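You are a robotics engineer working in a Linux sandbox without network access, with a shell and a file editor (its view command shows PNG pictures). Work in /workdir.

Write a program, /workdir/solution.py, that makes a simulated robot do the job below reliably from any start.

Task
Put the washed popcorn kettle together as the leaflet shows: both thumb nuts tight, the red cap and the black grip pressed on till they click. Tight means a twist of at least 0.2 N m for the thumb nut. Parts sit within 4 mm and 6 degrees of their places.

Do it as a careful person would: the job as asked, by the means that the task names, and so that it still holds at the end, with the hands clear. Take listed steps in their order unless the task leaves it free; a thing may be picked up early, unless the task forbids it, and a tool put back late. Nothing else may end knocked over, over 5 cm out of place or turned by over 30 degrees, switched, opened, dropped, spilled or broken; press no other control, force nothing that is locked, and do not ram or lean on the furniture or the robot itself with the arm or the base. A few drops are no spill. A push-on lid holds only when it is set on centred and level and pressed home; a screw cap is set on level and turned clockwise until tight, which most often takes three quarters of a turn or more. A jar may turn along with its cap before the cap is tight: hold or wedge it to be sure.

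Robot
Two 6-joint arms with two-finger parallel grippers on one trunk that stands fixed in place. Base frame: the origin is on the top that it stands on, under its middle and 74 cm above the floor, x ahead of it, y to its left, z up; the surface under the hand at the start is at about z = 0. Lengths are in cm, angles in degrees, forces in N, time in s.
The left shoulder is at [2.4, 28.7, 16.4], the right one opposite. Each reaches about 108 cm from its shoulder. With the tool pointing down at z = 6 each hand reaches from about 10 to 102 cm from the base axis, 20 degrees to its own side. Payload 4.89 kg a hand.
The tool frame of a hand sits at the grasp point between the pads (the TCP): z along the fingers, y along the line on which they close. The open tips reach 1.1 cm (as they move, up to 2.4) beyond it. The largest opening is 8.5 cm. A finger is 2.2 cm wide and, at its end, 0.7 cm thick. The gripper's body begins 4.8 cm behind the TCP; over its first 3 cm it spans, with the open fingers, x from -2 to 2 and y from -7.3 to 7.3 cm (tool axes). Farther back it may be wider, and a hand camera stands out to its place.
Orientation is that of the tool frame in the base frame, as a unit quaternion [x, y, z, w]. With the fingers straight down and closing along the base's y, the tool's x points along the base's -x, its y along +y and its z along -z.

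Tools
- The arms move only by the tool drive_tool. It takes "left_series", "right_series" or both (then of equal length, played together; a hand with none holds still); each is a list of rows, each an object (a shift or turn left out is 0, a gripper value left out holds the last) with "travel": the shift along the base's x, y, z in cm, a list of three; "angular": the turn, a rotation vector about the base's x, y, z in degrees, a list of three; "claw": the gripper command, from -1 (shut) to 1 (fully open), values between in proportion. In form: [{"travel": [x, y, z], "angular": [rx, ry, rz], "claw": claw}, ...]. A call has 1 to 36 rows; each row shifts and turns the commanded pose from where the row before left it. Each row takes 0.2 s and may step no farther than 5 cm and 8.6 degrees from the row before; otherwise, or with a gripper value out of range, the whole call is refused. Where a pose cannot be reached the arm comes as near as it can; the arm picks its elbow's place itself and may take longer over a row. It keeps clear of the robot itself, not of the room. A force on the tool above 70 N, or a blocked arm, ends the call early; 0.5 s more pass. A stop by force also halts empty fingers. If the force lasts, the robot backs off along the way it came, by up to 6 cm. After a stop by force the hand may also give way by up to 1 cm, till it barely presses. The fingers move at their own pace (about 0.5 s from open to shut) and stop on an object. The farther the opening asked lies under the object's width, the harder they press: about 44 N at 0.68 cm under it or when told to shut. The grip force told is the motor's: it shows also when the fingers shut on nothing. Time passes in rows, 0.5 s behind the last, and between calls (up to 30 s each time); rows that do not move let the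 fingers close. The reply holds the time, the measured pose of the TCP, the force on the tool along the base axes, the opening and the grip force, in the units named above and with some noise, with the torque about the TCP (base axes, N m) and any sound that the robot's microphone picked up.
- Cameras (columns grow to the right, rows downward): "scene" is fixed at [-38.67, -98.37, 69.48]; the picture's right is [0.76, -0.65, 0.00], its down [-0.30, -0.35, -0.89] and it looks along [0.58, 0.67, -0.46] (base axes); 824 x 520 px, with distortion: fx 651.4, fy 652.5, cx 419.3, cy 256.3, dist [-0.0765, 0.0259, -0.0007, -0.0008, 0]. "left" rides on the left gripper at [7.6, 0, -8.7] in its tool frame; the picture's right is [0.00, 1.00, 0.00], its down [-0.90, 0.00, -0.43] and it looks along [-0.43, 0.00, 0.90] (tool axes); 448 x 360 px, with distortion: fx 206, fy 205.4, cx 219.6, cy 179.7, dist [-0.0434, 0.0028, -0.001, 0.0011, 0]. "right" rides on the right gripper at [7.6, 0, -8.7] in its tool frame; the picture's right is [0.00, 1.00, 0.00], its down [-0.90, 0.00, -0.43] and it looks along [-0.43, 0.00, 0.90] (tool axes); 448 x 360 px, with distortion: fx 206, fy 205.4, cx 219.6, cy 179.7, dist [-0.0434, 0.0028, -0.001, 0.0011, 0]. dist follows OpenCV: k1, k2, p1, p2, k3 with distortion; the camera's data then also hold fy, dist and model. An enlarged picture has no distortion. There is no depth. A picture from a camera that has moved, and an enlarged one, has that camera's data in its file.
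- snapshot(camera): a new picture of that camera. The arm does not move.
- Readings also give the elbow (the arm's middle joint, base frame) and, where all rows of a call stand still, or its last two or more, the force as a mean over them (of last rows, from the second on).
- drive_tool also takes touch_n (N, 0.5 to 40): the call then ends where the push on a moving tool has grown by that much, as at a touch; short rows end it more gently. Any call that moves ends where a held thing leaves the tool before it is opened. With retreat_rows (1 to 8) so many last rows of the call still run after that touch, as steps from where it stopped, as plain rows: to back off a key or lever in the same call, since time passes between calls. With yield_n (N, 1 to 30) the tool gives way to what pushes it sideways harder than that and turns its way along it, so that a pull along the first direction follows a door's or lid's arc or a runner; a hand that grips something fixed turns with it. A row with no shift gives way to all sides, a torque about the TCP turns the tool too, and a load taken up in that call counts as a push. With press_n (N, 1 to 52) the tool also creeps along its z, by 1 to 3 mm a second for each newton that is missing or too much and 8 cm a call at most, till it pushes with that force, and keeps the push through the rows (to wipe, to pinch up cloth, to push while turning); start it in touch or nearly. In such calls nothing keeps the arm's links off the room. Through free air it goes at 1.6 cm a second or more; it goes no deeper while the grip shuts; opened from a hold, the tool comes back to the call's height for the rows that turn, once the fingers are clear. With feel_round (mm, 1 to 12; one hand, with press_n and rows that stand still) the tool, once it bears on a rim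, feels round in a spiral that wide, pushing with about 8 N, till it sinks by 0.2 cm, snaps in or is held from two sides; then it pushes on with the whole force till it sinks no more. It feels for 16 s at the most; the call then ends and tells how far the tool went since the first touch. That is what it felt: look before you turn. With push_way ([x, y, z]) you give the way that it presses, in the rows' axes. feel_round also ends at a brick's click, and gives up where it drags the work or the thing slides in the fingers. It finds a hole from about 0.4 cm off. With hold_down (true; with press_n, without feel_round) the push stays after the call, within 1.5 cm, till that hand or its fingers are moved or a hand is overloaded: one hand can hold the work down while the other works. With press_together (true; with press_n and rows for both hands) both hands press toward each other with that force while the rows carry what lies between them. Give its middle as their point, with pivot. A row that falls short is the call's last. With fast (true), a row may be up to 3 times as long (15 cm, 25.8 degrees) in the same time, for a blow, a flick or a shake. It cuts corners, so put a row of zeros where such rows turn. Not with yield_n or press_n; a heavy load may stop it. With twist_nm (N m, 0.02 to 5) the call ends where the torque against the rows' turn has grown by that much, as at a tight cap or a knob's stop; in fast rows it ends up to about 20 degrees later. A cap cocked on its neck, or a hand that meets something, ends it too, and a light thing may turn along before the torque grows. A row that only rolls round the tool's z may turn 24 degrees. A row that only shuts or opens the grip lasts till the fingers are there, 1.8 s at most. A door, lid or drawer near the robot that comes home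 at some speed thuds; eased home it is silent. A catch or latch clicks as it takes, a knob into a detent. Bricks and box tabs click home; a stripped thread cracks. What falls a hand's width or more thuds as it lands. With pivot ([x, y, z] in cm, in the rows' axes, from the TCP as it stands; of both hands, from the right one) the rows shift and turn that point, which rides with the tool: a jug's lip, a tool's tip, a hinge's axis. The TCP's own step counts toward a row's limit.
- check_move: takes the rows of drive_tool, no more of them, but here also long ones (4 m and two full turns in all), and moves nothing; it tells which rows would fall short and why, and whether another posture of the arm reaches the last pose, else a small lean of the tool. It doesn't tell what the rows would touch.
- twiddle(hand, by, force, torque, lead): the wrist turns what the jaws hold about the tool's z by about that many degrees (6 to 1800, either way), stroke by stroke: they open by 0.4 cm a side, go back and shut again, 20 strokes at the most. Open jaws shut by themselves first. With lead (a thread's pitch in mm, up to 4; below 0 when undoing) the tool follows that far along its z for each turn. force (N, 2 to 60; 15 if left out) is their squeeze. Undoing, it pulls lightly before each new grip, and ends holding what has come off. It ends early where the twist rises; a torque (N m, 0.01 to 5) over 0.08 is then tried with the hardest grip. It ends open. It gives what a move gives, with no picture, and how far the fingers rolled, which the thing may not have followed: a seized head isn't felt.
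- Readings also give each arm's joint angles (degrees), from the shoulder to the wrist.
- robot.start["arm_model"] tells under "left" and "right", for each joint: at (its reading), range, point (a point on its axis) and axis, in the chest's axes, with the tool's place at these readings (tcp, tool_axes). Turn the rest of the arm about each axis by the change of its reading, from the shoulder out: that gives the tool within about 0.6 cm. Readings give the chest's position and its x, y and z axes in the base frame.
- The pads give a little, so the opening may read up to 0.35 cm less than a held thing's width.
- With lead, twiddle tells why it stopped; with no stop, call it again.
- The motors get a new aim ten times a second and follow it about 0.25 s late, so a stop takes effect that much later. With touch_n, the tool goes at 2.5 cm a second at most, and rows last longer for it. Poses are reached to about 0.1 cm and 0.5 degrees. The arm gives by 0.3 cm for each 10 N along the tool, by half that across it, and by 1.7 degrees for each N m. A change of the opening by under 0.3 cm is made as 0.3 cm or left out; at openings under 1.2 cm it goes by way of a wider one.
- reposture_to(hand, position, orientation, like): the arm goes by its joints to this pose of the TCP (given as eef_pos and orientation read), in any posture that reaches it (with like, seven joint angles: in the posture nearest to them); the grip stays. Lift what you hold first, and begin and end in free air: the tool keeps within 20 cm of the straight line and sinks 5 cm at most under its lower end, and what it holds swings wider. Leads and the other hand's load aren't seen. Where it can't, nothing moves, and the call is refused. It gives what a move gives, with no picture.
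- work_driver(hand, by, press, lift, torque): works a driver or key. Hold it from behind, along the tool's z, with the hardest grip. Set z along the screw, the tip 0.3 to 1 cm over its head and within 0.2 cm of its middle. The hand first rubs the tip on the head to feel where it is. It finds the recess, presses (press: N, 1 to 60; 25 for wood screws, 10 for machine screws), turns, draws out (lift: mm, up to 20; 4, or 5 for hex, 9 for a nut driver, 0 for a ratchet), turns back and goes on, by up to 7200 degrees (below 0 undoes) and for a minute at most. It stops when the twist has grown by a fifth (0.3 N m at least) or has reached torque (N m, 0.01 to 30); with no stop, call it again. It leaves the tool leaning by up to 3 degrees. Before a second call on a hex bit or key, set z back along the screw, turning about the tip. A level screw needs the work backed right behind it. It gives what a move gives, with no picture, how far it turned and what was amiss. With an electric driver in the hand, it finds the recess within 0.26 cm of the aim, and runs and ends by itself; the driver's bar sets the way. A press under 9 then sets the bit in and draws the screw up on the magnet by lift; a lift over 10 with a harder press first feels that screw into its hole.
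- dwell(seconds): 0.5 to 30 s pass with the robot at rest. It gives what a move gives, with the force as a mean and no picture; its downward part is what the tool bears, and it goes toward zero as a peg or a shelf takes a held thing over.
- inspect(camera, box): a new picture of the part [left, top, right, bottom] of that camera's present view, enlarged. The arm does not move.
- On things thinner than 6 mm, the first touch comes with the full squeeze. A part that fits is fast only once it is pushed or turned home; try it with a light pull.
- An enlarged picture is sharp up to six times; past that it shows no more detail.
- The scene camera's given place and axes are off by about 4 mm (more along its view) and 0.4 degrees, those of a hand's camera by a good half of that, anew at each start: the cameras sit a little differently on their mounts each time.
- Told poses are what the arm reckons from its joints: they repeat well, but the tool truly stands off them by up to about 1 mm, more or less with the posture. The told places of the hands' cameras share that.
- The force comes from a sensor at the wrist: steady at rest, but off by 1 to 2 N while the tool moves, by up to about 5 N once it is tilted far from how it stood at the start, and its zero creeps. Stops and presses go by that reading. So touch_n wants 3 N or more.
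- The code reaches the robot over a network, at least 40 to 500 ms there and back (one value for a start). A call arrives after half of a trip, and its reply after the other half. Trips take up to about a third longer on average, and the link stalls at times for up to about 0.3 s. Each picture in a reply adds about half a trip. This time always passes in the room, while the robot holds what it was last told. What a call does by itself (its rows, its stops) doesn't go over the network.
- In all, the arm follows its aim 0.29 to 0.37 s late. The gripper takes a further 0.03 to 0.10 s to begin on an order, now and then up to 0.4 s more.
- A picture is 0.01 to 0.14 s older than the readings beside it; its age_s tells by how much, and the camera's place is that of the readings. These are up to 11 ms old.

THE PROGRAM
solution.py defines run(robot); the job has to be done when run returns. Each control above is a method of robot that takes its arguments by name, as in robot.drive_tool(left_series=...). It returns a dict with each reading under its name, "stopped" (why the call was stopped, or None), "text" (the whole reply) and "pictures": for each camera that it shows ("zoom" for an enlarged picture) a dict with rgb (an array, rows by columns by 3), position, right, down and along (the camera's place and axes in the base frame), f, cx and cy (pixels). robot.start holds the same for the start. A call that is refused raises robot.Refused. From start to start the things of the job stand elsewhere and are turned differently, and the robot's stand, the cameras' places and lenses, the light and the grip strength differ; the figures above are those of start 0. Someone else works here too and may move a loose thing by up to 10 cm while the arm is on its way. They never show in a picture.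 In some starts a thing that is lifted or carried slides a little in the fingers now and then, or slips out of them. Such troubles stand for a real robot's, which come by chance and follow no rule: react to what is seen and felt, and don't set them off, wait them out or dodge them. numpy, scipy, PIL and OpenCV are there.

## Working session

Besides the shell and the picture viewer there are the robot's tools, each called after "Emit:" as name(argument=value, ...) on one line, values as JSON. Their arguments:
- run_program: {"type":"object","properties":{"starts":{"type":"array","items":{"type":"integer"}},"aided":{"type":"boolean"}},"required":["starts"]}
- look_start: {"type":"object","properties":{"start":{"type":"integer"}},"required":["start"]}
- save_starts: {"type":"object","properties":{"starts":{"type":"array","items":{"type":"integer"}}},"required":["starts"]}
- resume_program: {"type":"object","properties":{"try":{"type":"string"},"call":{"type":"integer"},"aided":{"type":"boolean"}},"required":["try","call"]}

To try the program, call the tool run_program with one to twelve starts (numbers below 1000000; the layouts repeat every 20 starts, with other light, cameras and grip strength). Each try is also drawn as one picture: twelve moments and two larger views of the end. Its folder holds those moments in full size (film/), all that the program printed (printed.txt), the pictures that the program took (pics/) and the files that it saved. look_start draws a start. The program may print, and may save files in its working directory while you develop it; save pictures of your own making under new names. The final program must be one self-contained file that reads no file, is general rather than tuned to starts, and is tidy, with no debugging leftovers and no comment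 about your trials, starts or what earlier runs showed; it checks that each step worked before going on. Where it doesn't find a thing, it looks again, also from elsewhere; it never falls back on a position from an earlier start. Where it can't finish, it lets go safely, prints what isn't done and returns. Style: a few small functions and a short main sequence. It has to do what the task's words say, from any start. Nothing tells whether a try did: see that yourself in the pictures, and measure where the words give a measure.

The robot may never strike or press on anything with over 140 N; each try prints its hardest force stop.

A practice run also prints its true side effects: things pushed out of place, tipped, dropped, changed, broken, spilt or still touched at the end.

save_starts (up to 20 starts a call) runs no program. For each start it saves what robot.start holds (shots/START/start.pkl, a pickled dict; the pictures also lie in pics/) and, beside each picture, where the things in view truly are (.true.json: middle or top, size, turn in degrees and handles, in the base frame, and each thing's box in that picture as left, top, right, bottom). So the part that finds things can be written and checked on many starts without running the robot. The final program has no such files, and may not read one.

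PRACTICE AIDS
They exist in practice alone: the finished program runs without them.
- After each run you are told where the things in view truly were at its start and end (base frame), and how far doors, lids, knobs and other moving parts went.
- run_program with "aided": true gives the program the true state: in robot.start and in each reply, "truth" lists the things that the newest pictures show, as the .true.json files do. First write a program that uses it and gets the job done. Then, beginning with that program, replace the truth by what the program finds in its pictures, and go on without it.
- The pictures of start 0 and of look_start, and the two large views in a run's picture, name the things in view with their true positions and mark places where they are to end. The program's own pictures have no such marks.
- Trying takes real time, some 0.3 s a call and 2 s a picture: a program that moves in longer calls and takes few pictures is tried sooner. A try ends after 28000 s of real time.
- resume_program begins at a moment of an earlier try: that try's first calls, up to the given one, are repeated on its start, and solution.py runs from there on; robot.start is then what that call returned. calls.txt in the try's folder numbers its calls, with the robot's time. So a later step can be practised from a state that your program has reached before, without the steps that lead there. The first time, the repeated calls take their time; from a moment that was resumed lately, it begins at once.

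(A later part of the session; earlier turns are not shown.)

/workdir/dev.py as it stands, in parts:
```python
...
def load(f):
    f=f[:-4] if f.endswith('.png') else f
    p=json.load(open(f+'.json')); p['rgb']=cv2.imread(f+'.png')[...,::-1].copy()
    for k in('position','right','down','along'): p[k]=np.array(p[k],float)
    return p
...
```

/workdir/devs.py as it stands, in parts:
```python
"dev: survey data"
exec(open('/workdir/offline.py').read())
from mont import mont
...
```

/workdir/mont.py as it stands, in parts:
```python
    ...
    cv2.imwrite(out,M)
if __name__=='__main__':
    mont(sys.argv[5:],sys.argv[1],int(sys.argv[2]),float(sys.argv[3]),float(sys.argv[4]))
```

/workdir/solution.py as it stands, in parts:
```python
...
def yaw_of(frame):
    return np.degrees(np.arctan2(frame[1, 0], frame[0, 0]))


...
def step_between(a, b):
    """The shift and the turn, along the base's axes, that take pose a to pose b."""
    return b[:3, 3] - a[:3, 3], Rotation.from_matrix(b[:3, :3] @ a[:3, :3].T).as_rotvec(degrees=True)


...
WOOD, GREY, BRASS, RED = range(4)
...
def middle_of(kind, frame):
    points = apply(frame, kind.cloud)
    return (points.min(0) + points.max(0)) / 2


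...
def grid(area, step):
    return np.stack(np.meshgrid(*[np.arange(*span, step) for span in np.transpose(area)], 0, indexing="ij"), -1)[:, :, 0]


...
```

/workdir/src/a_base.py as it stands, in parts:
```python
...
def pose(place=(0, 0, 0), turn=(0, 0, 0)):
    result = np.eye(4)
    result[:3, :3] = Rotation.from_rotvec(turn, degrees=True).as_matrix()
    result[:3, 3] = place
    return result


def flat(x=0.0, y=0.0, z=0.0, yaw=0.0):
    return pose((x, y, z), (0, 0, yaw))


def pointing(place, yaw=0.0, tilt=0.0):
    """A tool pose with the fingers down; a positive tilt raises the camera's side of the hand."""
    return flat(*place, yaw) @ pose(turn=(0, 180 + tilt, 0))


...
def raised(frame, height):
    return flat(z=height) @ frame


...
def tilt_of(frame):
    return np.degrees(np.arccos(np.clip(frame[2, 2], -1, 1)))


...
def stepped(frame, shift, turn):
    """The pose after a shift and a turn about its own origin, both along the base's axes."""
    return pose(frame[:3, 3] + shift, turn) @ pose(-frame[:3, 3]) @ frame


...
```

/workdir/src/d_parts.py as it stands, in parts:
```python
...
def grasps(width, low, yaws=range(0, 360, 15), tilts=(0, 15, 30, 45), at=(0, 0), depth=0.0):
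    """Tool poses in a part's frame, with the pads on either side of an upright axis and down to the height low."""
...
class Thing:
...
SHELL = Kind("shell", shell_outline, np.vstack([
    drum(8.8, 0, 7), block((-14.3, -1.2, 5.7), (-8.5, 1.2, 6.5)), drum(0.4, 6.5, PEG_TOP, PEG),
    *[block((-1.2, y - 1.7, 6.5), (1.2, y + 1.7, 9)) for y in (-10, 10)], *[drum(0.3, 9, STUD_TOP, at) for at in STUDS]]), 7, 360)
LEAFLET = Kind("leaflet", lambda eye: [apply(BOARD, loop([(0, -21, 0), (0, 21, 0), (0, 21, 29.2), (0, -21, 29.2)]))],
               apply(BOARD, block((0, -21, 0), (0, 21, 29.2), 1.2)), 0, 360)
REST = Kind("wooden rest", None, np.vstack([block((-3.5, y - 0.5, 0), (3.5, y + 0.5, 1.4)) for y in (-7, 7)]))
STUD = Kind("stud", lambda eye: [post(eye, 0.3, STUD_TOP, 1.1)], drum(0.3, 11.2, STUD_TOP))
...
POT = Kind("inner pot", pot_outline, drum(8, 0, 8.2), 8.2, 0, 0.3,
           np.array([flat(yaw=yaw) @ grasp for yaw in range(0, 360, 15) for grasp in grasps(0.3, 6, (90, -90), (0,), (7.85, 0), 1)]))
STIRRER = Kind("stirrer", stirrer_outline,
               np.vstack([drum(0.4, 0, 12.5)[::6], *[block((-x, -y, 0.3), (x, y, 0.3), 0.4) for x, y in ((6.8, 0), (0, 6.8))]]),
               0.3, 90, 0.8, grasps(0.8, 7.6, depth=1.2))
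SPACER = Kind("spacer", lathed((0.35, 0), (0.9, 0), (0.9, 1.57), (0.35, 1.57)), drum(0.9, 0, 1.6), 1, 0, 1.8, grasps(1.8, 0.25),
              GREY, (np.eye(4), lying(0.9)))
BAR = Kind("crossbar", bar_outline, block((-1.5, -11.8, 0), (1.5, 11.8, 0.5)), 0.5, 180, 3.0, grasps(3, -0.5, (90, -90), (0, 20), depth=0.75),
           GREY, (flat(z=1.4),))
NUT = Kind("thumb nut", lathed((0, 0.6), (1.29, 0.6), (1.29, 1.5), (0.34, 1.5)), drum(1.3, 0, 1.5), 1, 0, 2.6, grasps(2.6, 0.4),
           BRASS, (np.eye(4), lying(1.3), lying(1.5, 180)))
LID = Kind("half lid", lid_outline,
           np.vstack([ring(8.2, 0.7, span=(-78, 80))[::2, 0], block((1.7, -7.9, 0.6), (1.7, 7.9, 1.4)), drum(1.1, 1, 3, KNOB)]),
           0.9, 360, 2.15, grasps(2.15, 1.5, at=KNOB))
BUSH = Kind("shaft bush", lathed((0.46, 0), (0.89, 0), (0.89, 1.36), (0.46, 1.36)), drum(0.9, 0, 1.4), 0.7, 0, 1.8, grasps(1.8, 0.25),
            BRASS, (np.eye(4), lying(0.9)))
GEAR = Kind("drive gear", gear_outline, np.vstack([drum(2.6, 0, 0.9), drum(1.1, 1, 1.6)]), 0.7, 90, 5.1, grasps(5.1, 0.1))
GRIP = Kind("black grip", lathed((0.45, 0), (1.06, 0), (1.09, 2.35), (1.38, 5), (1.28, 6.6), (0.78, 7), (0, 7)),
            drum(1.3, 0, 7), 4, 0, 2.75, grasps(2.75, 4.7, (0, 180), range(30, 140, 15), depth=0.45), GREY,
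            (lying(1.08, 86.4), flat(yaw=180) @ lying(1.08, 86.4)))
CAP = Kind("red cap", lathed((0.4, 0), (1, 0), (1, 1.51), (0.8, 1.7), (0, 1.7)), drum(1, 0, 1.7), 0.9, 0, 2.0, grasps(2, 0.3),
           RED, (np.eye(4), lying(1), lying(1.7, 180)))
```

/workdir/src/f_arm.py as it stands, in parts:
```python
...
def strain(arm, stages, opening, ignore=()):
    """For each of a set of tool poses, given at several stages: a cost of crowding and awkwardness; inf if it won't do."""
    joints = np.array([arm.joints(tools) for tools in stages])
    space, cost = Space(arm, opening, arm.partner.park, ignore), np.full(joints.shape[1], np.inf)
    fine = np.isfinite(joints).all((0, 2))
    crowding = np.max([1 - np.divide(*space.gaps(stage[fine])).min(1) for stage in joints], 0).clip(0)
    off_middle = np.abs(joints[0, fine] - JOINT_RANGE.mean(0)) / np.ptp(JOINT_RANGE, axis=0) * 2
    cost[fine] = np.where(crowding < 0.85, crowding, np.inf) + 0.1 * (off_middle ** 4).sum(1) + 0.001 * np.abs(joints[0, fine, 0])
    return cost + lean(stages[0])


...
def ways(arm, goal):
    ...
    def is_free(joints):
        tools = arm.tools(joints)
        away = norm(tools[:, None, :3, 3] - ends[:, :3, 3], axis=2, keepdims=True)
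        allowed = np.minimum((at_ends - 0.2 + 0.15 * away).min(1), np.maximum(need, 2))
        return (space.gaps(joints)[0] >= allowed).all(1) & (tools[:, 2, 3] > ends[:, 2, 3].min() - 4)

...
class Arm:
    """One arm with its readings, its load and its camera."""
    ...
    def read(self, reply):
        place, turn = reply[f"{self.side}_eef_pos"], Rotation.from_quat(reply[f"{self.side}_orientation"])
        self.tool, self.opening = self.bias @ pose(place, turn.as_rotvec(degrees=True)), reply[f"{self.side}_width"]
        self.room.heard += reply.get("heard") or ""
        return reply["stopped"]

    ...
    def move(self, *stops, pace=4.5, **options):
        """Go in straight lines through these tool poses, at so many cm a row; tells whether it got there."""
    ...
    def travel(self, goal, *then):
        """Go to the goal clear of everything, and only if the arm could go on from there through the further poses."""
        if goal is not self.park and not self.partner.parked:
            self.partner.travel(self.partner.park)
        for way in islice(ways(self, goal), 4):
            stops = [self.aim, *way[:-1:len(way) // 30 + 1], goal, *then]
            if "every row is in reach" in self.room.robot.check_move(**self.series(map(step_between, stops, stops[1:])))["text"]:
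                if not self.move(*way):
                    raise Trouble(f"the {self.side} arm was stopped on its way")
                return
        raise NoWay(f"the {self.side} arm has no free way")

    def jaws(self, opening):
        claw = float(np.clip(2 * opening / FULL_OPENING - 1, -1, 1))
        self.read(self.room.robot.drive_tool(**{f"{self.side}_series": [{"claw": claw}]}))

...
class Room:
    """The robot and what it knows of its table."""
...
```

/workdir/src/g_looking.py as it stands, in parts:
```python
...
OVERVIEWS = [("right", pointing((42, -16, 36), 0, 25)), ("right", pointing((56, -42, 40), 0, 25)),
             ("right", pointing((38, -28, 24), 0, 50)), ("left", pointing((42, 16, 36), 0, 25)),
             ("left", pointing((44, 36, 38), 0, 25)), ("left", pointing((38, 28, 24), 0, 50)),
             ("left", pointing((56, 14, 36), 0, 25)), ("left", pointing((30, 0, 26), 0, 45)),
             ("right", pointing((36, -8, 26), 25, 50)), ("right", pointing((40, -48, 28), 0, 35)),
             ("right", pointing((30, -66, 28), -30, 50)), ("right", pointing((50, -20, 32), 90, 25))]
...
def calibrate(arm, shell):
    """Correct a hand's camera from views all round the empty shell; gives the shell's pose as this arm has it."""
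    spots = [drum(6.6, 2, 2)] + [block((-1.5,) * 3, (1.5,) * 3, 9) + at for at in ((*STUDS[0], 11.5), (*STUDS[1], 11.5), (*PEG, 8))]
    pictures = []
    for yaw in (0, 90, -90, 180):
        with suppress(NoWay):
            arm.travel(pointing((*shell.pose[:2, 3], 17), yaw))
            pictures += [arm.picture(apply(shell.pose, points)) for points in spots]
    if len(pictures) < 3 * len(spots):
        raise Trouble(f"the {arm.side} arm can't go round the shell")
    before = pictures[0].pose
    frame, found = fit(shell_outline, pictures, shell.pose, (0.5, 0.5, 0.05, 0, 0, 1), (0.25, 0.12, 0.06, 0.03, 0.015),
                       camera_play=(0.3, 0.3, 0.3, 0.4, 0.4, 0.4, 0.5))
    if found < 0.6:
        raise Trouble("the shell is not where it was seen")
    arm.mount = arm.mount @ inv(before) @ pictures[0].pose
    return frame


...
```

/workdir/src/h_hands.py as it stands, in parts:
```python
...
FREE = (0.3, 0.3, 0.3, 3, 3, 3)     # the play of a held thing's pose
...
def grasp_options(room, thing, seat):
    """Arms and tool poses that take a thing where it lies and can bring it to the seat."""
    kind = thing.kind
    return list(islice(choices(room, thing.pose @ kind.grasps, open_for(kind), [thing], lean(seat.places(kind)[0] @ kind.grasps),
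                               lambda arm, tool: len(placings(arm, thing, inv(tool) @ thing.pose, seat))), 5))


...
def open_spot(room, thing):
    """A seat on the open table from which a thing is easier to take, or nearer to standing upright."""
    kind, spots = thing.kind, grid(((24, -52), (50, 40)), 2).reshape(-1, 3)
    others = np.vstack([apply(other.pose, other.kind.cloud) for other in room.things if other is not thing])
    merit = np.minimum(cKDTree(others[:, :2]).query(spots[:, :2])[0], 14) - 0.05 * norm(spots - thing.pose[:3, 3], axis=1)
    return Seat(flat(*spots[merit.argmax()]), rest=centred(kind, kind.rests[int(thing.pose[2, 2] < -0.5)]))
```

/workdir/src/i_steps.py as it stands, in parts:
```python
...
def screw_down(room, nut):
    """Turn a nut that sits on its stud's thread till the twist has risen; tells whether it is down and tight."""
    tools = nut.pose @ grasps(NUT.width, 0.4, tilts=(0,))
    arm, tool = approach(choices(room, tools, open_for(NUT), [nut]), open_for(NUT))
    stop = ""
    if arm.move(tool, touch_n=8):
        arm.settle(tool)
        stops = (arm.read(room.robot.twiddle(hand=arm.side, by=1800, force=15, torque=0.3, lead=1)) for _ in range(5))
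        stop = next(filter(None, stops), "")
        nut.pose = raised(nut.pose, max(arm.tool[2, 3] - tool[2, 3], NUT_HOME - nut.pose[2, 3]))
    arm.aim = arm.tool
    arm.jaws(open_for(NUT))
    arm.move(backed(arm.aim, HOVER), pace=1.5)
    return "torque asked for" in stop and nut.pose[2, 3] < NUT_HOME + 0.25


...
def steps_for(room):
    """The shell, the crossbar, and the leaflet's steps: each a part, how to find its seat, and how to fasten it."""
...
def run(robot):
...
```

```bash
cd /workdir && cat > offline.py <<'E'
"dev: the sources without a robot"
import glob,pickle,sys,json,time
exec(compile(''.join(open(f).read() for f in sorted(glob.glob('/workdir/src/*_*.py'))),'solution_src','exec'))
np.set_printoptions(suppress=True,linewidth=200,precision=2)
def six(T): return np.concatenate([T[:3,3],Rotation.from_matrix(T[:3,:3]).as_rotvec(degrees=True)]).round(2)
NAMES={'kettle shell':SHELL,'kettle leaflet':LEAFLET,'wooden rest':REST,'inner pot':POT,'stirrer':STIRRER,'spacer':SPACER,'crossbar':BAR,'thumb nut':NUT,'half lid':LID,'shaft bush':BUSH,'drive gear':GEAR,'handle grip':GRIP,'shaft cap':CAP}
def frame_of(n,c,yaw):
    x,y,z=c; f=flat(x,y,0,yaw)
    if n=='kettle shell': return flat(x+2.8,y)
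    if n in('kettle leaflet','wooden rest'): return f@flat(yaw=90)
    if n=='crossbar': return f@flat(0,0,1.4,90)
    if n=='half lid': return f@flat(0,4.9,0,-90)
    if n=='handle grip': return f@pose((3.5,0,1.08),(0,-86.4,0))
    return f
LAY=json.load(open('/workdir/layouts.json'))
E
cat > mock.py <<'E'
"dev: kinematic dry run"
exec(open('/workdir/offline.py').read())
class Mock:
    class Refused(Exception): pass
    def __init__(s):
        s.T={'left':pointing((54,15.3,36.3)),'right':pointing((58.7,-41.8,29.5))}; s.w={'left':8.52,'right':8.52}; s.t=0
        p=pickle.load(open('/workdir/runs/007_start21/survey.pkl','rb'))[0]['pictures']; s.start=dict(s.rep(),pictures=p)
    def rep(s,**k):
        r=dict(stopped=None,text='every row is in reach'); r.update(k)
        for a,T in s.T.items(): r.update({a+'_eef_pos':T[:3,3],a+'_orientation':Rotation.from_matrix(T[:3,:3]).as_quat(),a+'_width':s.w[a]})
        return r
    def check_move(s,**k):
        assert len(list(k.values())[0])<=36; return s.rep()
    def drive_tool(s,**k):
        for a in s.T:
            for row in k.get(a+'_series',[]):
                s.t+=.2
                if 'claw' in row: s.w[a]=4.26*(row['claw']+1)
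                else:
                    assert norm(row['travel'])<=5 and norm(row['angular'])<=8.6
                    s.T[a]=stepped(s.T[a],np.array(row['travel']),row['angular'])
        s.t+=.8
        return s.rep(heard='snap' if 'press_n' in k else None)
    def twiddle(s,hand,**k): s.T[hand]=raised(s.T[hand],-.55); return s.rep(stopped='torque asked for')
def look_closely(arm,thing): return True
def has_slid(arm): return False
def close_on(arm,thing,tool):
    arm.move(tool); arm.jaws(thing.kind.width); arm.part,arm.hold=thing,inv(arm.tool)@thing.pose
    LOG.append('%s:%s%d/%d'%(thing.kind.name.split()[-1][:4],arm.side[0],180-tilt_of(tool),180-tilt_of(inv(arm.hold)))); return True
def lower(arm,place,seat): arm.move(place@inv(arm.hold)); return True
def sink(arm,h): arm.move(raised(arm.aim,h+.6-arm.aim[2,3])); return .6
_travel=Arm.travel
def travel(s,*a):
    t=time.time()
    try: _travel(s,*a)
    except NoWay: LOG.append('NOWAY(%s %s %.0fs)'%(s.side,a[0][:3,3].round(),time.time()-t)); raise
Arm.travel=travel
def find(room,things,views=OVERVIEWS):
    for side,tool in views:
        with suppress(NoWay): next(a for a in room.arms if a.side==side).travel(tool)
def survey(room,shell,bar):
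    for a in room.arms: a.move(raised(a.aim,max(42-a.aim[2,3],0)))
    for a in room.arms: a.travel(a.park)
    for t in LAYOUT:
        if t['name']=='wooden rest': room.things.append(Thing(REST))
        for th in room.things:
            if th.pose is None and th.kind is NAMES.get(t['name']):
                th.pose=th.home=frame_of(t['name'],t['c'],rng.uniform(0,360) if th.kind is GRIP else t['yaw']); break
    room.wall=shell.pose[1,3]+64
    find(room,[])
    for a in room.arms[::-1]:
        for yaw in (0,90,-90,180):
            with suppress(NoWay): a.travel(pointing((*shell.pose[:2,3],17),yaw))
if __name__=='__main__':
  for n in sys.argv[1:]:
    LAYOUT=LAY[str(int(n)%20)]; LOG=[]; rng=np.random.default_rng(int(n)); t0=time.time(); r=Mock(); run(r)
    print(n,'cpu %.0f robot %.0f'%(time.time()-t0,r.t),' '.join(LOG),flush=True)
E
export OMP_NUM_THREADS=1 OPENBLAS_NUM_THREADS=1; (timeout 550 python3 mock.py 0 1 2 3 4 5 6 7 8 9 > /tmp/m0.txt 2>&1 & timeout 550 python3 mock.py 10 11 12 13 14 15 16 17 18 19 > /tmp/m1.txt 2>&1; wait); cat /tmp/m0.txt /tmp/m1.txt | cut -c1-420
```

```text
The kettle is put together.
0 cpu 20 robot 516 pot:r0/0 stir:r0/0 spac:r0/0 spac:r0/0 cros:r0/0 nut:r15/14 nut:r29/29 lid:r15/14 lid:r0/0 bush:r0/0 gear:r15/14 grip:r41/45 cap:r15/15
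half lid: there is no way to its seat
half lid: there is no way to its seat
The kettle is put together.
1 cpu 31 robot 547 pot:r0/0 stir:r0/0 spac:r15/14 spac:r15/14 cros:r0/0 nut:r0/0 nut:r29/29 lid:r30/29 NOWAY(right [40. -8. 19.] 5s) lid:r30/29 NOWAY(right [40. -8. 19.] 5s) lid:l30/29 lid:l0/0 bush:l15/14 gear:l15/14 grip:l41/45 cap:r30/29
The kettle is put together.
2 cpu 23 robot 498 pot:r0/0 stir:r0/0 spac:l15/15 spac:l0/0 cros:l0/0 nut:l15/15 nut:l15/14 lid:l0/0 lid:l0/0 bush:r14/14 gear:r15/14 grip:r11/75 cap:r0/0
The kettle is put together.
3 cpu 18 robot 506 pot:r0/0 stir:r0/0 spac:r14/14 spac:r30/29 cros:r0/0 nut:r0/0 nut:r14/14 lid:l15/15 lid:l0/0 bush:r30/29 gear:r15/15 grip:r26/60 cap:r0/0
The kettle is put together.
4 cpu 21 robot 526 pot:r0/0 stir:r15/14 spac:r15/14 spac:r0/0 cros:r0/0 nut:r30/29 nut:r14/14 lid:l30/30 lid:l0/0 bush:r0/0 gear:r0/0 grip:r3/89 grip:r41/45 cap:r0/0
The kettle is put together.
5 cpu 23 robot 584 pot:r0/0 stir:r14/15 spac:r0/0 spac:r15/14 cros:r0/0 nut:r15/14 nut:r0/0 lid:l30/29 lid:l0/0 bush:r0/0 gear:r0/0 grip:l48/134 grip:l18/104 grip:r11/75 cap:r15/14
half lid: there is no way to its seat
half lid: there is no way to its seat
The kettle is put together.
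6 cpu 72 robot 566 pot:r0/0 stir:r0/0 spac:r0/0 spac:r0/0 cros:r0/0 nut:r0/0 nut:r15/14 lid:r0/0 lid:r15/14 NOWAY(right [31. -7. 19.] 4s) NOWAY(right [36.  3. 24.] 3s) NOWAY(right [36.  4. 24.] 3s) NOWAY(right [36.  2. 24.] 3s) NOWAY(right [34.  4. 24.] 3s) NOWAY(right [34.  3. 24.] 4s) lid:r15/14 NOWAY(right [31. -7. 19.] 4s) NOWAY(right [36.  3. 24.] 3s) NOWAY(right [36.  4. 24.] 3s) NOWAY(right [36.  2. 24.] 3s) N
The kettle is put together.
7 cpu 19 robot 483 pot:r0/0 stir:r0/0 spac:r0/0 spac:r30/29 cros:r0/0 nut:r0/0 nut:r15/15 lid:l15/15 lid:l0/0 bush:l0/0 gear:l0/0 grip:l11/74 cap:l0/0
The kettle is put together.
8 cpu 19 robot 481 pot:r0/0 stir:r14/15 spac:r15/14 spac:r0/0 cros:r0/0 nut:r15/14 nut:r0/0 lid:l15/15 lid:l0/0 bush:l0/0 gear:l15/15 grip:l41/45 cap:l0/0
The kettle is put together.
9 cpu 18 robot 489 pot:r0/0 stir:r0/0 spac:r0/0 spac:r0/0 cros:r0/0 nut:r30/29 nut:r15/14 lid:l14/14 lid:l0/0 bush:l0/0 gear:l0/0 grip:l11/74 cap:l15/14
The kettle is put together.
10 cpu 20 robot 539 pot:r0/0 stir:r0/0 spac:r15/14 spac:r30/29 cros:r0/0 nut:r0/0 nut:r0/0 lid:r0/0 lid:r0/0 bush:r0/0 gear:r0/0 grip:r26/59 cap:r30/30
The kettle is put together.
11 cpu 29 robot 553 pot:r0/0 stir:r0/0 spac:r0/0 spac:r15/14 cros:r0/0 nut:r15/15 nut:r0/0 lid:r15/15 lid:r15/14 bush:r0/0 gear:r15/14 grip:r18/104 grip:r11/75 cap:r15/14
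The kettle is put together.
12 cpu 23 robot 508 pot:r0/0 stir:r0/0 spac:r15/14 spac:r0/0 cros:r0/0 nut:r14/15 nut:r0/0 lid:l30/30 lid:l0/0 bush:l0/0 gear:r14/15 grip:r26/60 cap:r14/15
The kettle is put together.
13 cpu 22 robot 568 pot:r0/0 stir:r0/0 spac:r0/0 spac:r15/14 cros:r0/0 nut:r0/0 nut:r0/0 lid:l30/29 lid:l0/0 bush:r45/44 gear:r0/0 grip:l18/104 grip:l3/89 grip:r3/89 cap:r15/14
The kettle is put together.
14 cpu 21 robot 534 pot:r0/0 stir:r0/0 spac:r15/14 spac:r30/29 cros:r0/0 nut:r0/0 nut:r0/0 lid:l45/45 lid:l0/0 bush:r15/14 gear:r0/0 grip:r11/75 cap:r0/0
black grip: no hand gets to it
black grip: no hand gets to it
black grip: no hand gets to it
black grip: no hand gets to it
black grip: no hand gets to it
black grip: no hand gets to it
black grip: no hand gets to it
black grip: no hand gets to it
black grip: no hand gets to it
Stopped: the black grip could not be fitted. Not done: black grip, red cap.
15 cpu 15 robot 415 pot:r0/0 stir:r0/0 spac:r0/0 spac:r45/44 cros:r0/0 nut:r30/29 nut:r0/0 lid:r0/0 lid:l15/14 bush:l0/0 gear:l0/0
The kettle is put together.
16 cpu 20 robot 494 pot:r0/0 stir:r0/0 spac:r15/15 spac:r0/0 cros:r0/0 nut:r0/0 nut:r0/0 lid:l0/0 lid:l0/0 bush:l0/0 gear:r0/0 grip:l41/45 cap:l0/0
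The kettle is put together.
17 cpu 19 robot 499 pot:r0/0 stir:r0/0 spac:r0/0 spac:r0/0 cros:r0/0 nut:r15/14 nut:r30/29 lid:l15/14 lid:l0/0 bush:l45/44 gear:l30/30 grip:l11/74 cap:l0/0
The kettle is put together.
18 cpu 22 robot 521 pot:r0/0 stir:r0/0 spac:r0/0 spac:r0/0 cros:r0/0 nut:r0/0 nut:r15/15 lid:l14/14 lid:l0/0 bush:l0/0 gear:r14/14 grip:l41/45 cap:r30/29
The kettle is put together.
19 cpu 18 robot 500 pot:r0/0 stir:r0/0 spac:r14/14 spac:r0/0 cros:r0/0 nut:r0/0 nut:r0/0 lid:l0/0 lid:l0/0 bush:r15/14 gear:r15/14 grip:r41/45 cap:r30/29
```

```bash
cd /workdir && sed -i 's/0.001 \* np.abs(joints\[0, fine, 0\])/0.004 * np.abs(joints[0, fine, 0])/; s/at_ends - 0.2 + 0.15 \* away/at_ends - 0.2 + 0.1 * away/' src/f_arm.py && cat > /tmp/g.py <<'E'
exec(open('/workdir/mock.py').read().split("if __name__")[0])
def setup(n):
    global LAYOUT,LOG,rng
    LAYOUT=LAY[str(n)]; LOG=[]; rng=np.random.default_rng(0); r=Mock(); room=Room(r); shell,bar,steps=steps_for(room); survey(room,shell,bar)
    for th,seat,act in steps[:-2]: th.pose=seat().place
    return room,steps
for n in range(20):
    room,steps=setup(n); th,seat,_=steps[-2]; seat=seat(); c=[t['c'] for t in LAYOUT if t['name']=='handle grip'][0]; out=''
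    for yaw in range(0,360,15):
        th.pose=frame_of('handle grip',c,yaw); o=grasp_options(room,th,seat)
        if o: out+='%s%-2d'%(o[0][0].side[0],round((180-tilt_of(inv(th.pose)@o[0][1]))/15))
        else: out+='.. ' if grasp_options(room,th,open_spot(room,th)) else 'XX '
    print('%2d'%n,np.round(c[:2]),int(room.wall),out,flush=True)
E
OMP_NUM_THREADS=1 timeout 550 python3 /tmp/g.py
```

```text
 0 [15.  6.] 62 .. .. .. .. r6 r6 r4 r4 r5 r5 r5 r5 r4 r4 r3 r3 r3 l4 r5 r5 r6 r6 r6 r6 
 1 [26. 37.] 57 .. .. .. r6 r6 l3 l3 l3 l3 l3 l3 l3 l3 l4 r5 r5 r5 r5 r5 r5 r5 r6 r6 r6 
 2 [11. 13.] 67 l3 l5 l5 .. .. .. l5 l5 l3 l4 l4 l4 l3 l3 l3 l2 l5 l5 .. .. .. l5 l5 l4 
 3 [37. 46.] 67 r5 r5 r4 r4 l5 l3 l3 l3 l3 l3 l3 l3 l3 l4 l4 l5 l5 l5 l5 l5 l4 l5 l5 l5 
 4 [24. 17.] 57 r6 l3 l4 r4 r4 r4 r4 r4 r4 r4 r4 r3 l3 l3 l3 l3 l3 r3 l5 r5 .. .. .. .. 
 5 [20. 39.] 62 .. .. .. XX XX l2 l3 l3 l3 l3 l3 l3 l3 l3 r5 r5 r5 XX .. .. .. .. .. .. 
 6 [25. 33.] 57 .. .. .. .. l3 l3 l3 l3 l3 l3 l3 l3 l3 l3 l4 r5 r5 r5 r5 r5 r5 r6 r6 .. 
 7 [38. 45.] 67 r4 r4 r4 r4 l5 l3 l3 l3 l3 l3 l3 l3 l3 l4 l4 l5 l5 l5 l5 l5 l4 l4 l5 l5 
 8 [48. 48.] 67 l4 l4 l4 l3 l3 l3 l3 l3 l3 l3 l3 l4 l4 l5 l5 l5 l5 l5 l5 l5 l5 l4 l4 l4 
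 9 [41. 54.] 67 l5 l5 l5 l5 l4 l3 l3 l3 l3 l3 l3 l3 l5 l5 l5 .. .. .. .. l5 l5 l5 l5 l4 
10 [38. 28.] 57 r4 r4 r4 l3 l3 l3 l3 l3 r3 l3 l3 l3 l3 l3 l4 l4 l5 l5 l5 l4 r4 r4 r4 r4 
11 [19. 37.] 67 .. .. .. XX XX l2 l3 l3 l3 l3 l3 l3 l3 l3 l2 r5 r5 XX .. .. .. .. .. .. 
12 [38. 45.] 67 r4 r4 r4 l5 l2 l3 l3 l3 l3 l3 l3 l3 l3 l3 l4 l5 l5 l5 l5 l5 l4 l4 l5 l5 
13 [20. 23.] 57 .. .. l3 l3 l3 l3 r4 l3 l3 l3 r3 l3 l3 l3 l3 l3 r4 .. .. .. .. .. .. .. 
14 [48. 29.] 57 l4 l3 l3 l3 l3 r3 r3 r3 r3 l3 l4 l4 l4 l4 l4 l5 l5 l5 l5 l5 l5 l4 r3 l4 
15 [28. 54.] 67 .. .. .. .. .. r4 r4 l3 l3 l3 l3 l3 l4 l5 l5 l5 l5 .. .. .. l5 l5 .. .. 
16 [32. 41.] 67 r5 r5 r5 r5 r4 l3 l3 l3 l3 l3 l3 l3 l3 l3 l4 l4 l4 l4 l4 l4 r6 r6 r5 r5 
17 [37. 52.] 67 l5 l5 r4 r4 r4 l3 l3 l3 l3 l3 l3 l3 l4 l5 l5 l5 l5 l5 l5 l5 l5 l5 l5 l5 
18 [47. 50.] 67 l4 l4 l4 l3 l3 l3 l3 l3 l3 l3 l3 l4 l4 l5 l5 l5 .. .. l5 l5 l5 l5 l4 l4 
19 [37. 39.] 62 r5 r5 r4 r4 l3 l3 l3 l3 l3 l3 l3 l3 l3 l3 l4 l5 l5 l5 l5 l4 l4 r5 r5 r4 
```

```bash
cd /workdir && python3 - <<'E'
p='src/d_parts.py'; s=open(p).read()
s=s.replace('grasps(2.75, 4.7, (0, 180), range(30, 140, 15), depth=0.45), GREY,','grasps(2.75, 4.7, (-15, 0, 15, 165, 180, 195), range(30, 140, 15), depth=0.45), GREY,')
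open(p,'w').write(s)
p='src/h_hands.py'; s=open(p).read()
s=s.replace('grid(((24, -52), (50, 40)), 2)','grid(((42, -60), (51, 33)), 2)')
open(p,'w').write(s)
E
cat > exp/log.py <<'E'
import pickle,time,traceback
np.set_printoptions(suppress=True,linewidth=200,precision=2)
def six(T): return np.concatenate([T[:3,3],Rotation.from_matrix(T[:3,:3]).as_rotvec(degrees=True)]).round(2)
TN={SHELL:'kettle shell',LEAFLET:'kettle leaflet',POT:'inner pot',STIRRER:'stirrer',SPACER:'spacer',BAR:'crossbar',NUT:'thumb nut',LID:'half lid',BUSH:'shaft bush',GEAR:'drive gear',GRIP:'handle grip',CAP:'shaft cap'}
class Spy:
    def __init__(s,robot): s.r=robot; s.start=robot.start; s.Refused=robot.Refused; s.n=0; s.t=0; s.truth=[]; s.last={}
    def __getattr__(s,name):
        def call(**k):
            s.n+=1; r=getattr(s.r,name)(**k); s.t=r.get('t',s.t)
            if r.get('truth'): s.truth=r['truth']
            if name=='check_move':
                if 'every row' not in r['text']: say('  check_move:',r['text'][:200])
                return r
            if 'right_force' in r: s.last=r
            if r.get('heard'): say('  HEARD',r['heard'])
            if r['stopped'] and 'as much as was asked' not in r['stopped']: say('  STOPPED',name,r['stopped'][:220])
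            if name=='twiddle': say('  twiddle',r.get('fingers rolled'),r.get('strokes'),r[k['hand']+'_eef_pos'],r[k['hand']+'_force'])
            if 'press_n' in k: a='left' if 'left_series' in k else 'right'; say('  press',k['press_n'],r[a+'_eef_pos'],r[a+'_force'],r[a+'_wrist_torque'])
            return r
        return call
SPY=None; RECS=[]; T0=time.time()
def say(*a): print('%3d %4.0f'%(SPY.n,SPY.t),*a)
def true_of(kind,frame):
    c=middle_of(kind,frame); T=[u for u in SPY.truth if u['name']==TN.get(kind)]
    if not T: return ''
    u=min(T,key=lambda u:norm(u['centre']-c)); return 'true-c %s yaw %s tilt %s'%((u['centre']-c).round(1),u['yaw'],u['tilt'])
def wrap_(name,after,before=None,cls=None):
    f=getattr(cls,name) if cls else globals()[name]
    def g(*a,**k):
        m=before(*a,**k) if before else None
        try: r=f(*a,**k)
        except Trouble as e: say('  !',name,type(e).__name__,e); raise
        if after: after(r,m,*a,**k)
        return r
    setattr(cls,name,g) if cls else globals().__setitem__(name,g)
def _pic(r,m,arm,around=None): r.n,r.tool,r.opening,r.wood,r.side=SPY.n,arm.tool,arm.opening,arm.wood,arm.side
wrap_('picture',_pic,cls=Arm)
def rec(tag,kind,p,frame,res,**k): RECS.append(dict(tag=tag,kind=kind.name,n=p.n,cam=p.pose,tool=p.tool,opening=p.opening,wood=p.wood,start=frame,frame=res[0],found=res[1],truth=SPY.truth,**k))
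def _refine(r,m,kind,p,frame,reach):
    rec('refine',kind,p,frame,r,reach=reach); d=step_between(frame,r[0])
    say('   see',p.side[0],kind.name,'%.2f'%r[1],'at',six(r[0])[:3],'yaw %.1f'%yaw_of(r[0]),'d',d[0][:2],'%.1f'%d[1][2],true_of(kind,r[0]) if r[1]>.5 else '')
wrap_('refine',_refine)
KIND={k.outline:k for k in list(TN)}
def _fit(r,m,outline,pics,frame,play,*a,**k):
    if 'camera_play' in k: say('  calib %.2f'%r[1],six(r[0]))
    elif not a:
        rec('free' if play is FREE else 'shut',KIND[outline],pics[0],frame,r); say('   free' if play is FREE else '   shut','%.2f'%r[1],'w',pics[0].opening,six(inv(frame)@r[0]))
wrap_('fit',_fit)
wrap_('calibrate',lambda r,m,arm,shell: say('  mount',arm.side,six(arm.mount),'%.4f'%np.linalg.det(arm.mount)))
wrap_('table_edge',lambda r,m,p: say('edge',r))
wrap_('travel',lambda r,m,arm,goal,*a: say('  travel',arm.side[0],goal[:3,3].round(),'lean %d'%(180-tilt_of(goal)),'%.0fs'%(SPY.t-m)) if SPY.t-m>9 else 0,lambda *a:SPY.t,cls=Arm)
wrap_('fit_on',None,lambda room,thing,f: say('=====',thing.kind.name,thing.pose[:2,3].round(1),'real %.0f'%(time.time()-T0)))
wrap_('take',lambda r,m,thing,o: say('  took',r.side,'lean %d/%d'%(180-tilt_of(r.tool),180-tilt_of(inv(r.hold))),'hold',six(r.hold)[:3],'w',r.opening))
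wrap_('has_slid',lambda r,m,arm: say('  SLID' if r else '  firm',six(inv(m)@arm.hold) if r else '','w',arm.opening),lambda arm:arm.hold)
wrap_('sink',lambda r,m,arm,h: say('    sink %.2f'%r,arm.tool[:3,3],'F',SPY.last[arm.side+'_force'],'calls',SPY.n-m),lambda *a:SPY.n)
wrap_('thread',lambda r,m,arm,tool,e: say('  thread',e,'hop',r))
wrap_('lower',lambda r,m,arm,place,seat: say('  lower',r,'part-seat',(arm.tool@arm.hold-place)[:3,3]))
for n in ('screw_down','press_home','sight'): wrap_(n,lambda r,m,room,thing,n=n: say(' ',n,thing.kind.name,r) if n!='sight' or not r else 0)
for n in ('put_back','open_spot','find'): wrap_(n,None,lambda *a,n=n: say('  >>',n))
_run=run
def run(robot):
    global SPY
    SPY=Spy(robot)
    try: _run(SPY)
    except Exception: traceback.print_exc()
    pickle.dump(RECS,open('recs.pkl','wb')); say('END real %.0f cpu %.0f'%(time.time()-T0,time.process_time()))
E
cat > build.py <<'E'
"""build.py [extra.py ...]: src/*.py (+ dev files) -> solution.py"""
import glob,sys
txt=''.join(open(f).read() for f in sorted(glob.glob('/workdir/src/*.py'))+sys.argv[1:])
open('/workdir/solution.py','w').write(txt); compile(txt,'solution.py','exec')
E
cat > exp/survey_only.py <<'E'
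def _run(robot):
    room=Room(robot); shell,bar,steps=steps_for(room)
    try: survey(room,shell,bar)
    except Trouble as t: print('TROUBLE',t)
    print('wall',room.wall,'bias',six(room.arms[1].bias))
    for t in room.things: print(t.kind.name,None if t.pose is None else six(t.pose))
def calibrate(arm,shell): return shell.pose
E
python3 build.py exp/log.py exp/survey_only.py; OMP_NUM_THREADS=1 timeout 550 python3 /tmp/g.py
```

```text
 0 [15.  6.] 62 r6 .. .. r5 r6 r6 r5 r4 r4 r5 r5 r5 r4 r4 r3 r3 r3 r3 r4 r5 r5 l5 l5 l5 
 1 [26. 37.] 57 r6 .. r5 r5 l3 l3 l3 l3 l3 l3 l3 l3 l3 l3 l4 l5 l5 r5 r5 r5 r5 r6 r6 r6 
 2 [11. 13.] 67 l3 l3 l4 l5 .. l5 l5 l5 l4 l4 l4 l4 l3 l3 l3 l2 l4 l5 l5 .. l5 l5 l4 l3 
 3 [37. 46.] 67 l5 l5 l5 l4 l3 l3 l3 l3 l3 l3 l3 l3 l3 l3 l4 l4 l5 l5 l5 l5 l5 l5 l5 l5 
 4 [24. 17.] 57 l3 l3 l4 r4 r4 r4 r4 r4 r4 r4 r3 r3 l3 l3 l3 l3 l3 l3 r3 r4 l5 r5 .. r5 
 5 [20. 39.] 62 .. .. .. .. .. l3 l3 l3 l3 l3 l3 l3 l3 l3 l3 l4 l4 r5 .. .. .. .. .. .. 
 6 [25. 33.] 57 .. .. l5 l3 r4 l3 l3 l3 l3 l3 l3 l3 l3 l3 l4 l4 l5 l5 r5 r5 r5 r5 r5 r5 
 7 [38. 45.] 67 l5 l5 l5 l4 l3 l3 l3 l3 l3 l3 l3 l3 l3 l3 l4 l4 l5 l5 l5 l4 l4 l4 l5 l5 
 8 [48. 48.] 67 l4 l4 l3 l3 l3 l3 l3 l3 l3 l3 l3 l4 l4 l4 l4 l5 l5 l5 l5 l5 l4 l4 l4 l4 
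 9 [41. 54.] 67 l5 l5 l5 l4 l3 l3 l3 l3 l3 l3 l3 l3 l3 l4 l5 l5 l5 .. l5 l5 l5 l5 l5 l4 
10 [38. 28.] 57 r4 r4 r4 l3 l3 l3 l3 r3 r3 l3 l3 l3 l3 l3 l3 l4 l4 l5 r4 l4 r4 r4 r4 r4 
11 [19. 37.] 67 .. .. .. .. l3 l3 l3 l3 l3 l3 l3 l3 l3 l3 l3 l3 l3 r5 r5 .. .. .. .. .. 
12 [38. 45.] 67 l5 l5 l5 l4 l3 l3 l3 l3 l3 l3 l3 l3 l3 l3 l4 l4 l5 l5 l5 l4 l4 l4 l4 l5 
13 [20. 23.] 57 .. l3 l3 l4 l3 r4 l3 l3 l3 l3 l3 l3 l3 l3 l3 l3 l3 l5 l5 .. .. .. .. .. 
14 [48. 29.] 57 l4 l3 l3 l3 l3 r3 r3 r3 r3 l3 l3 l4 l4 l4 l4 l4 l5 l5 l5 l4 l4 l4 r3 l4 
15 [28. 54.] 67 r5 r5 r5 r5 r4 r4 l4 l3 l3 l3 l3 l3 l3 l4 l5 l5 l5 l5 .. .. l5 l5 .. .. 
16 [32. 41.] 67 r5 r5 l5 l5 l3 l3 l3 l3 l3 l3 l3 l3 l3 l3 l3 l4 l4 l4 l4 l4 l4 l4 l5 r5 
17 [37. 52.] 67 l5 r4 l5 l5 l3 l3 l3 l3 l3 l3 l3 l3 l3 l4 l5 l5 l5 l5 l5 l5 l5 l5 l5 l5 
18 [47. 50.] 67 l4 l4 l4 l3 l3 l3 l3 l3 l3 l3 l3 l3 l4 l4 l5 l5 l5 l5 l5 l5 l5 l4 l4 l4 
19 [37. 39.] 62 r5 r4 l4 l3 l3 l3 l3 l3 l3 l3 l3 l3 l3 l3 l4 l4 l5 l5 l5 l4 l4 r5 r5 r4 
```

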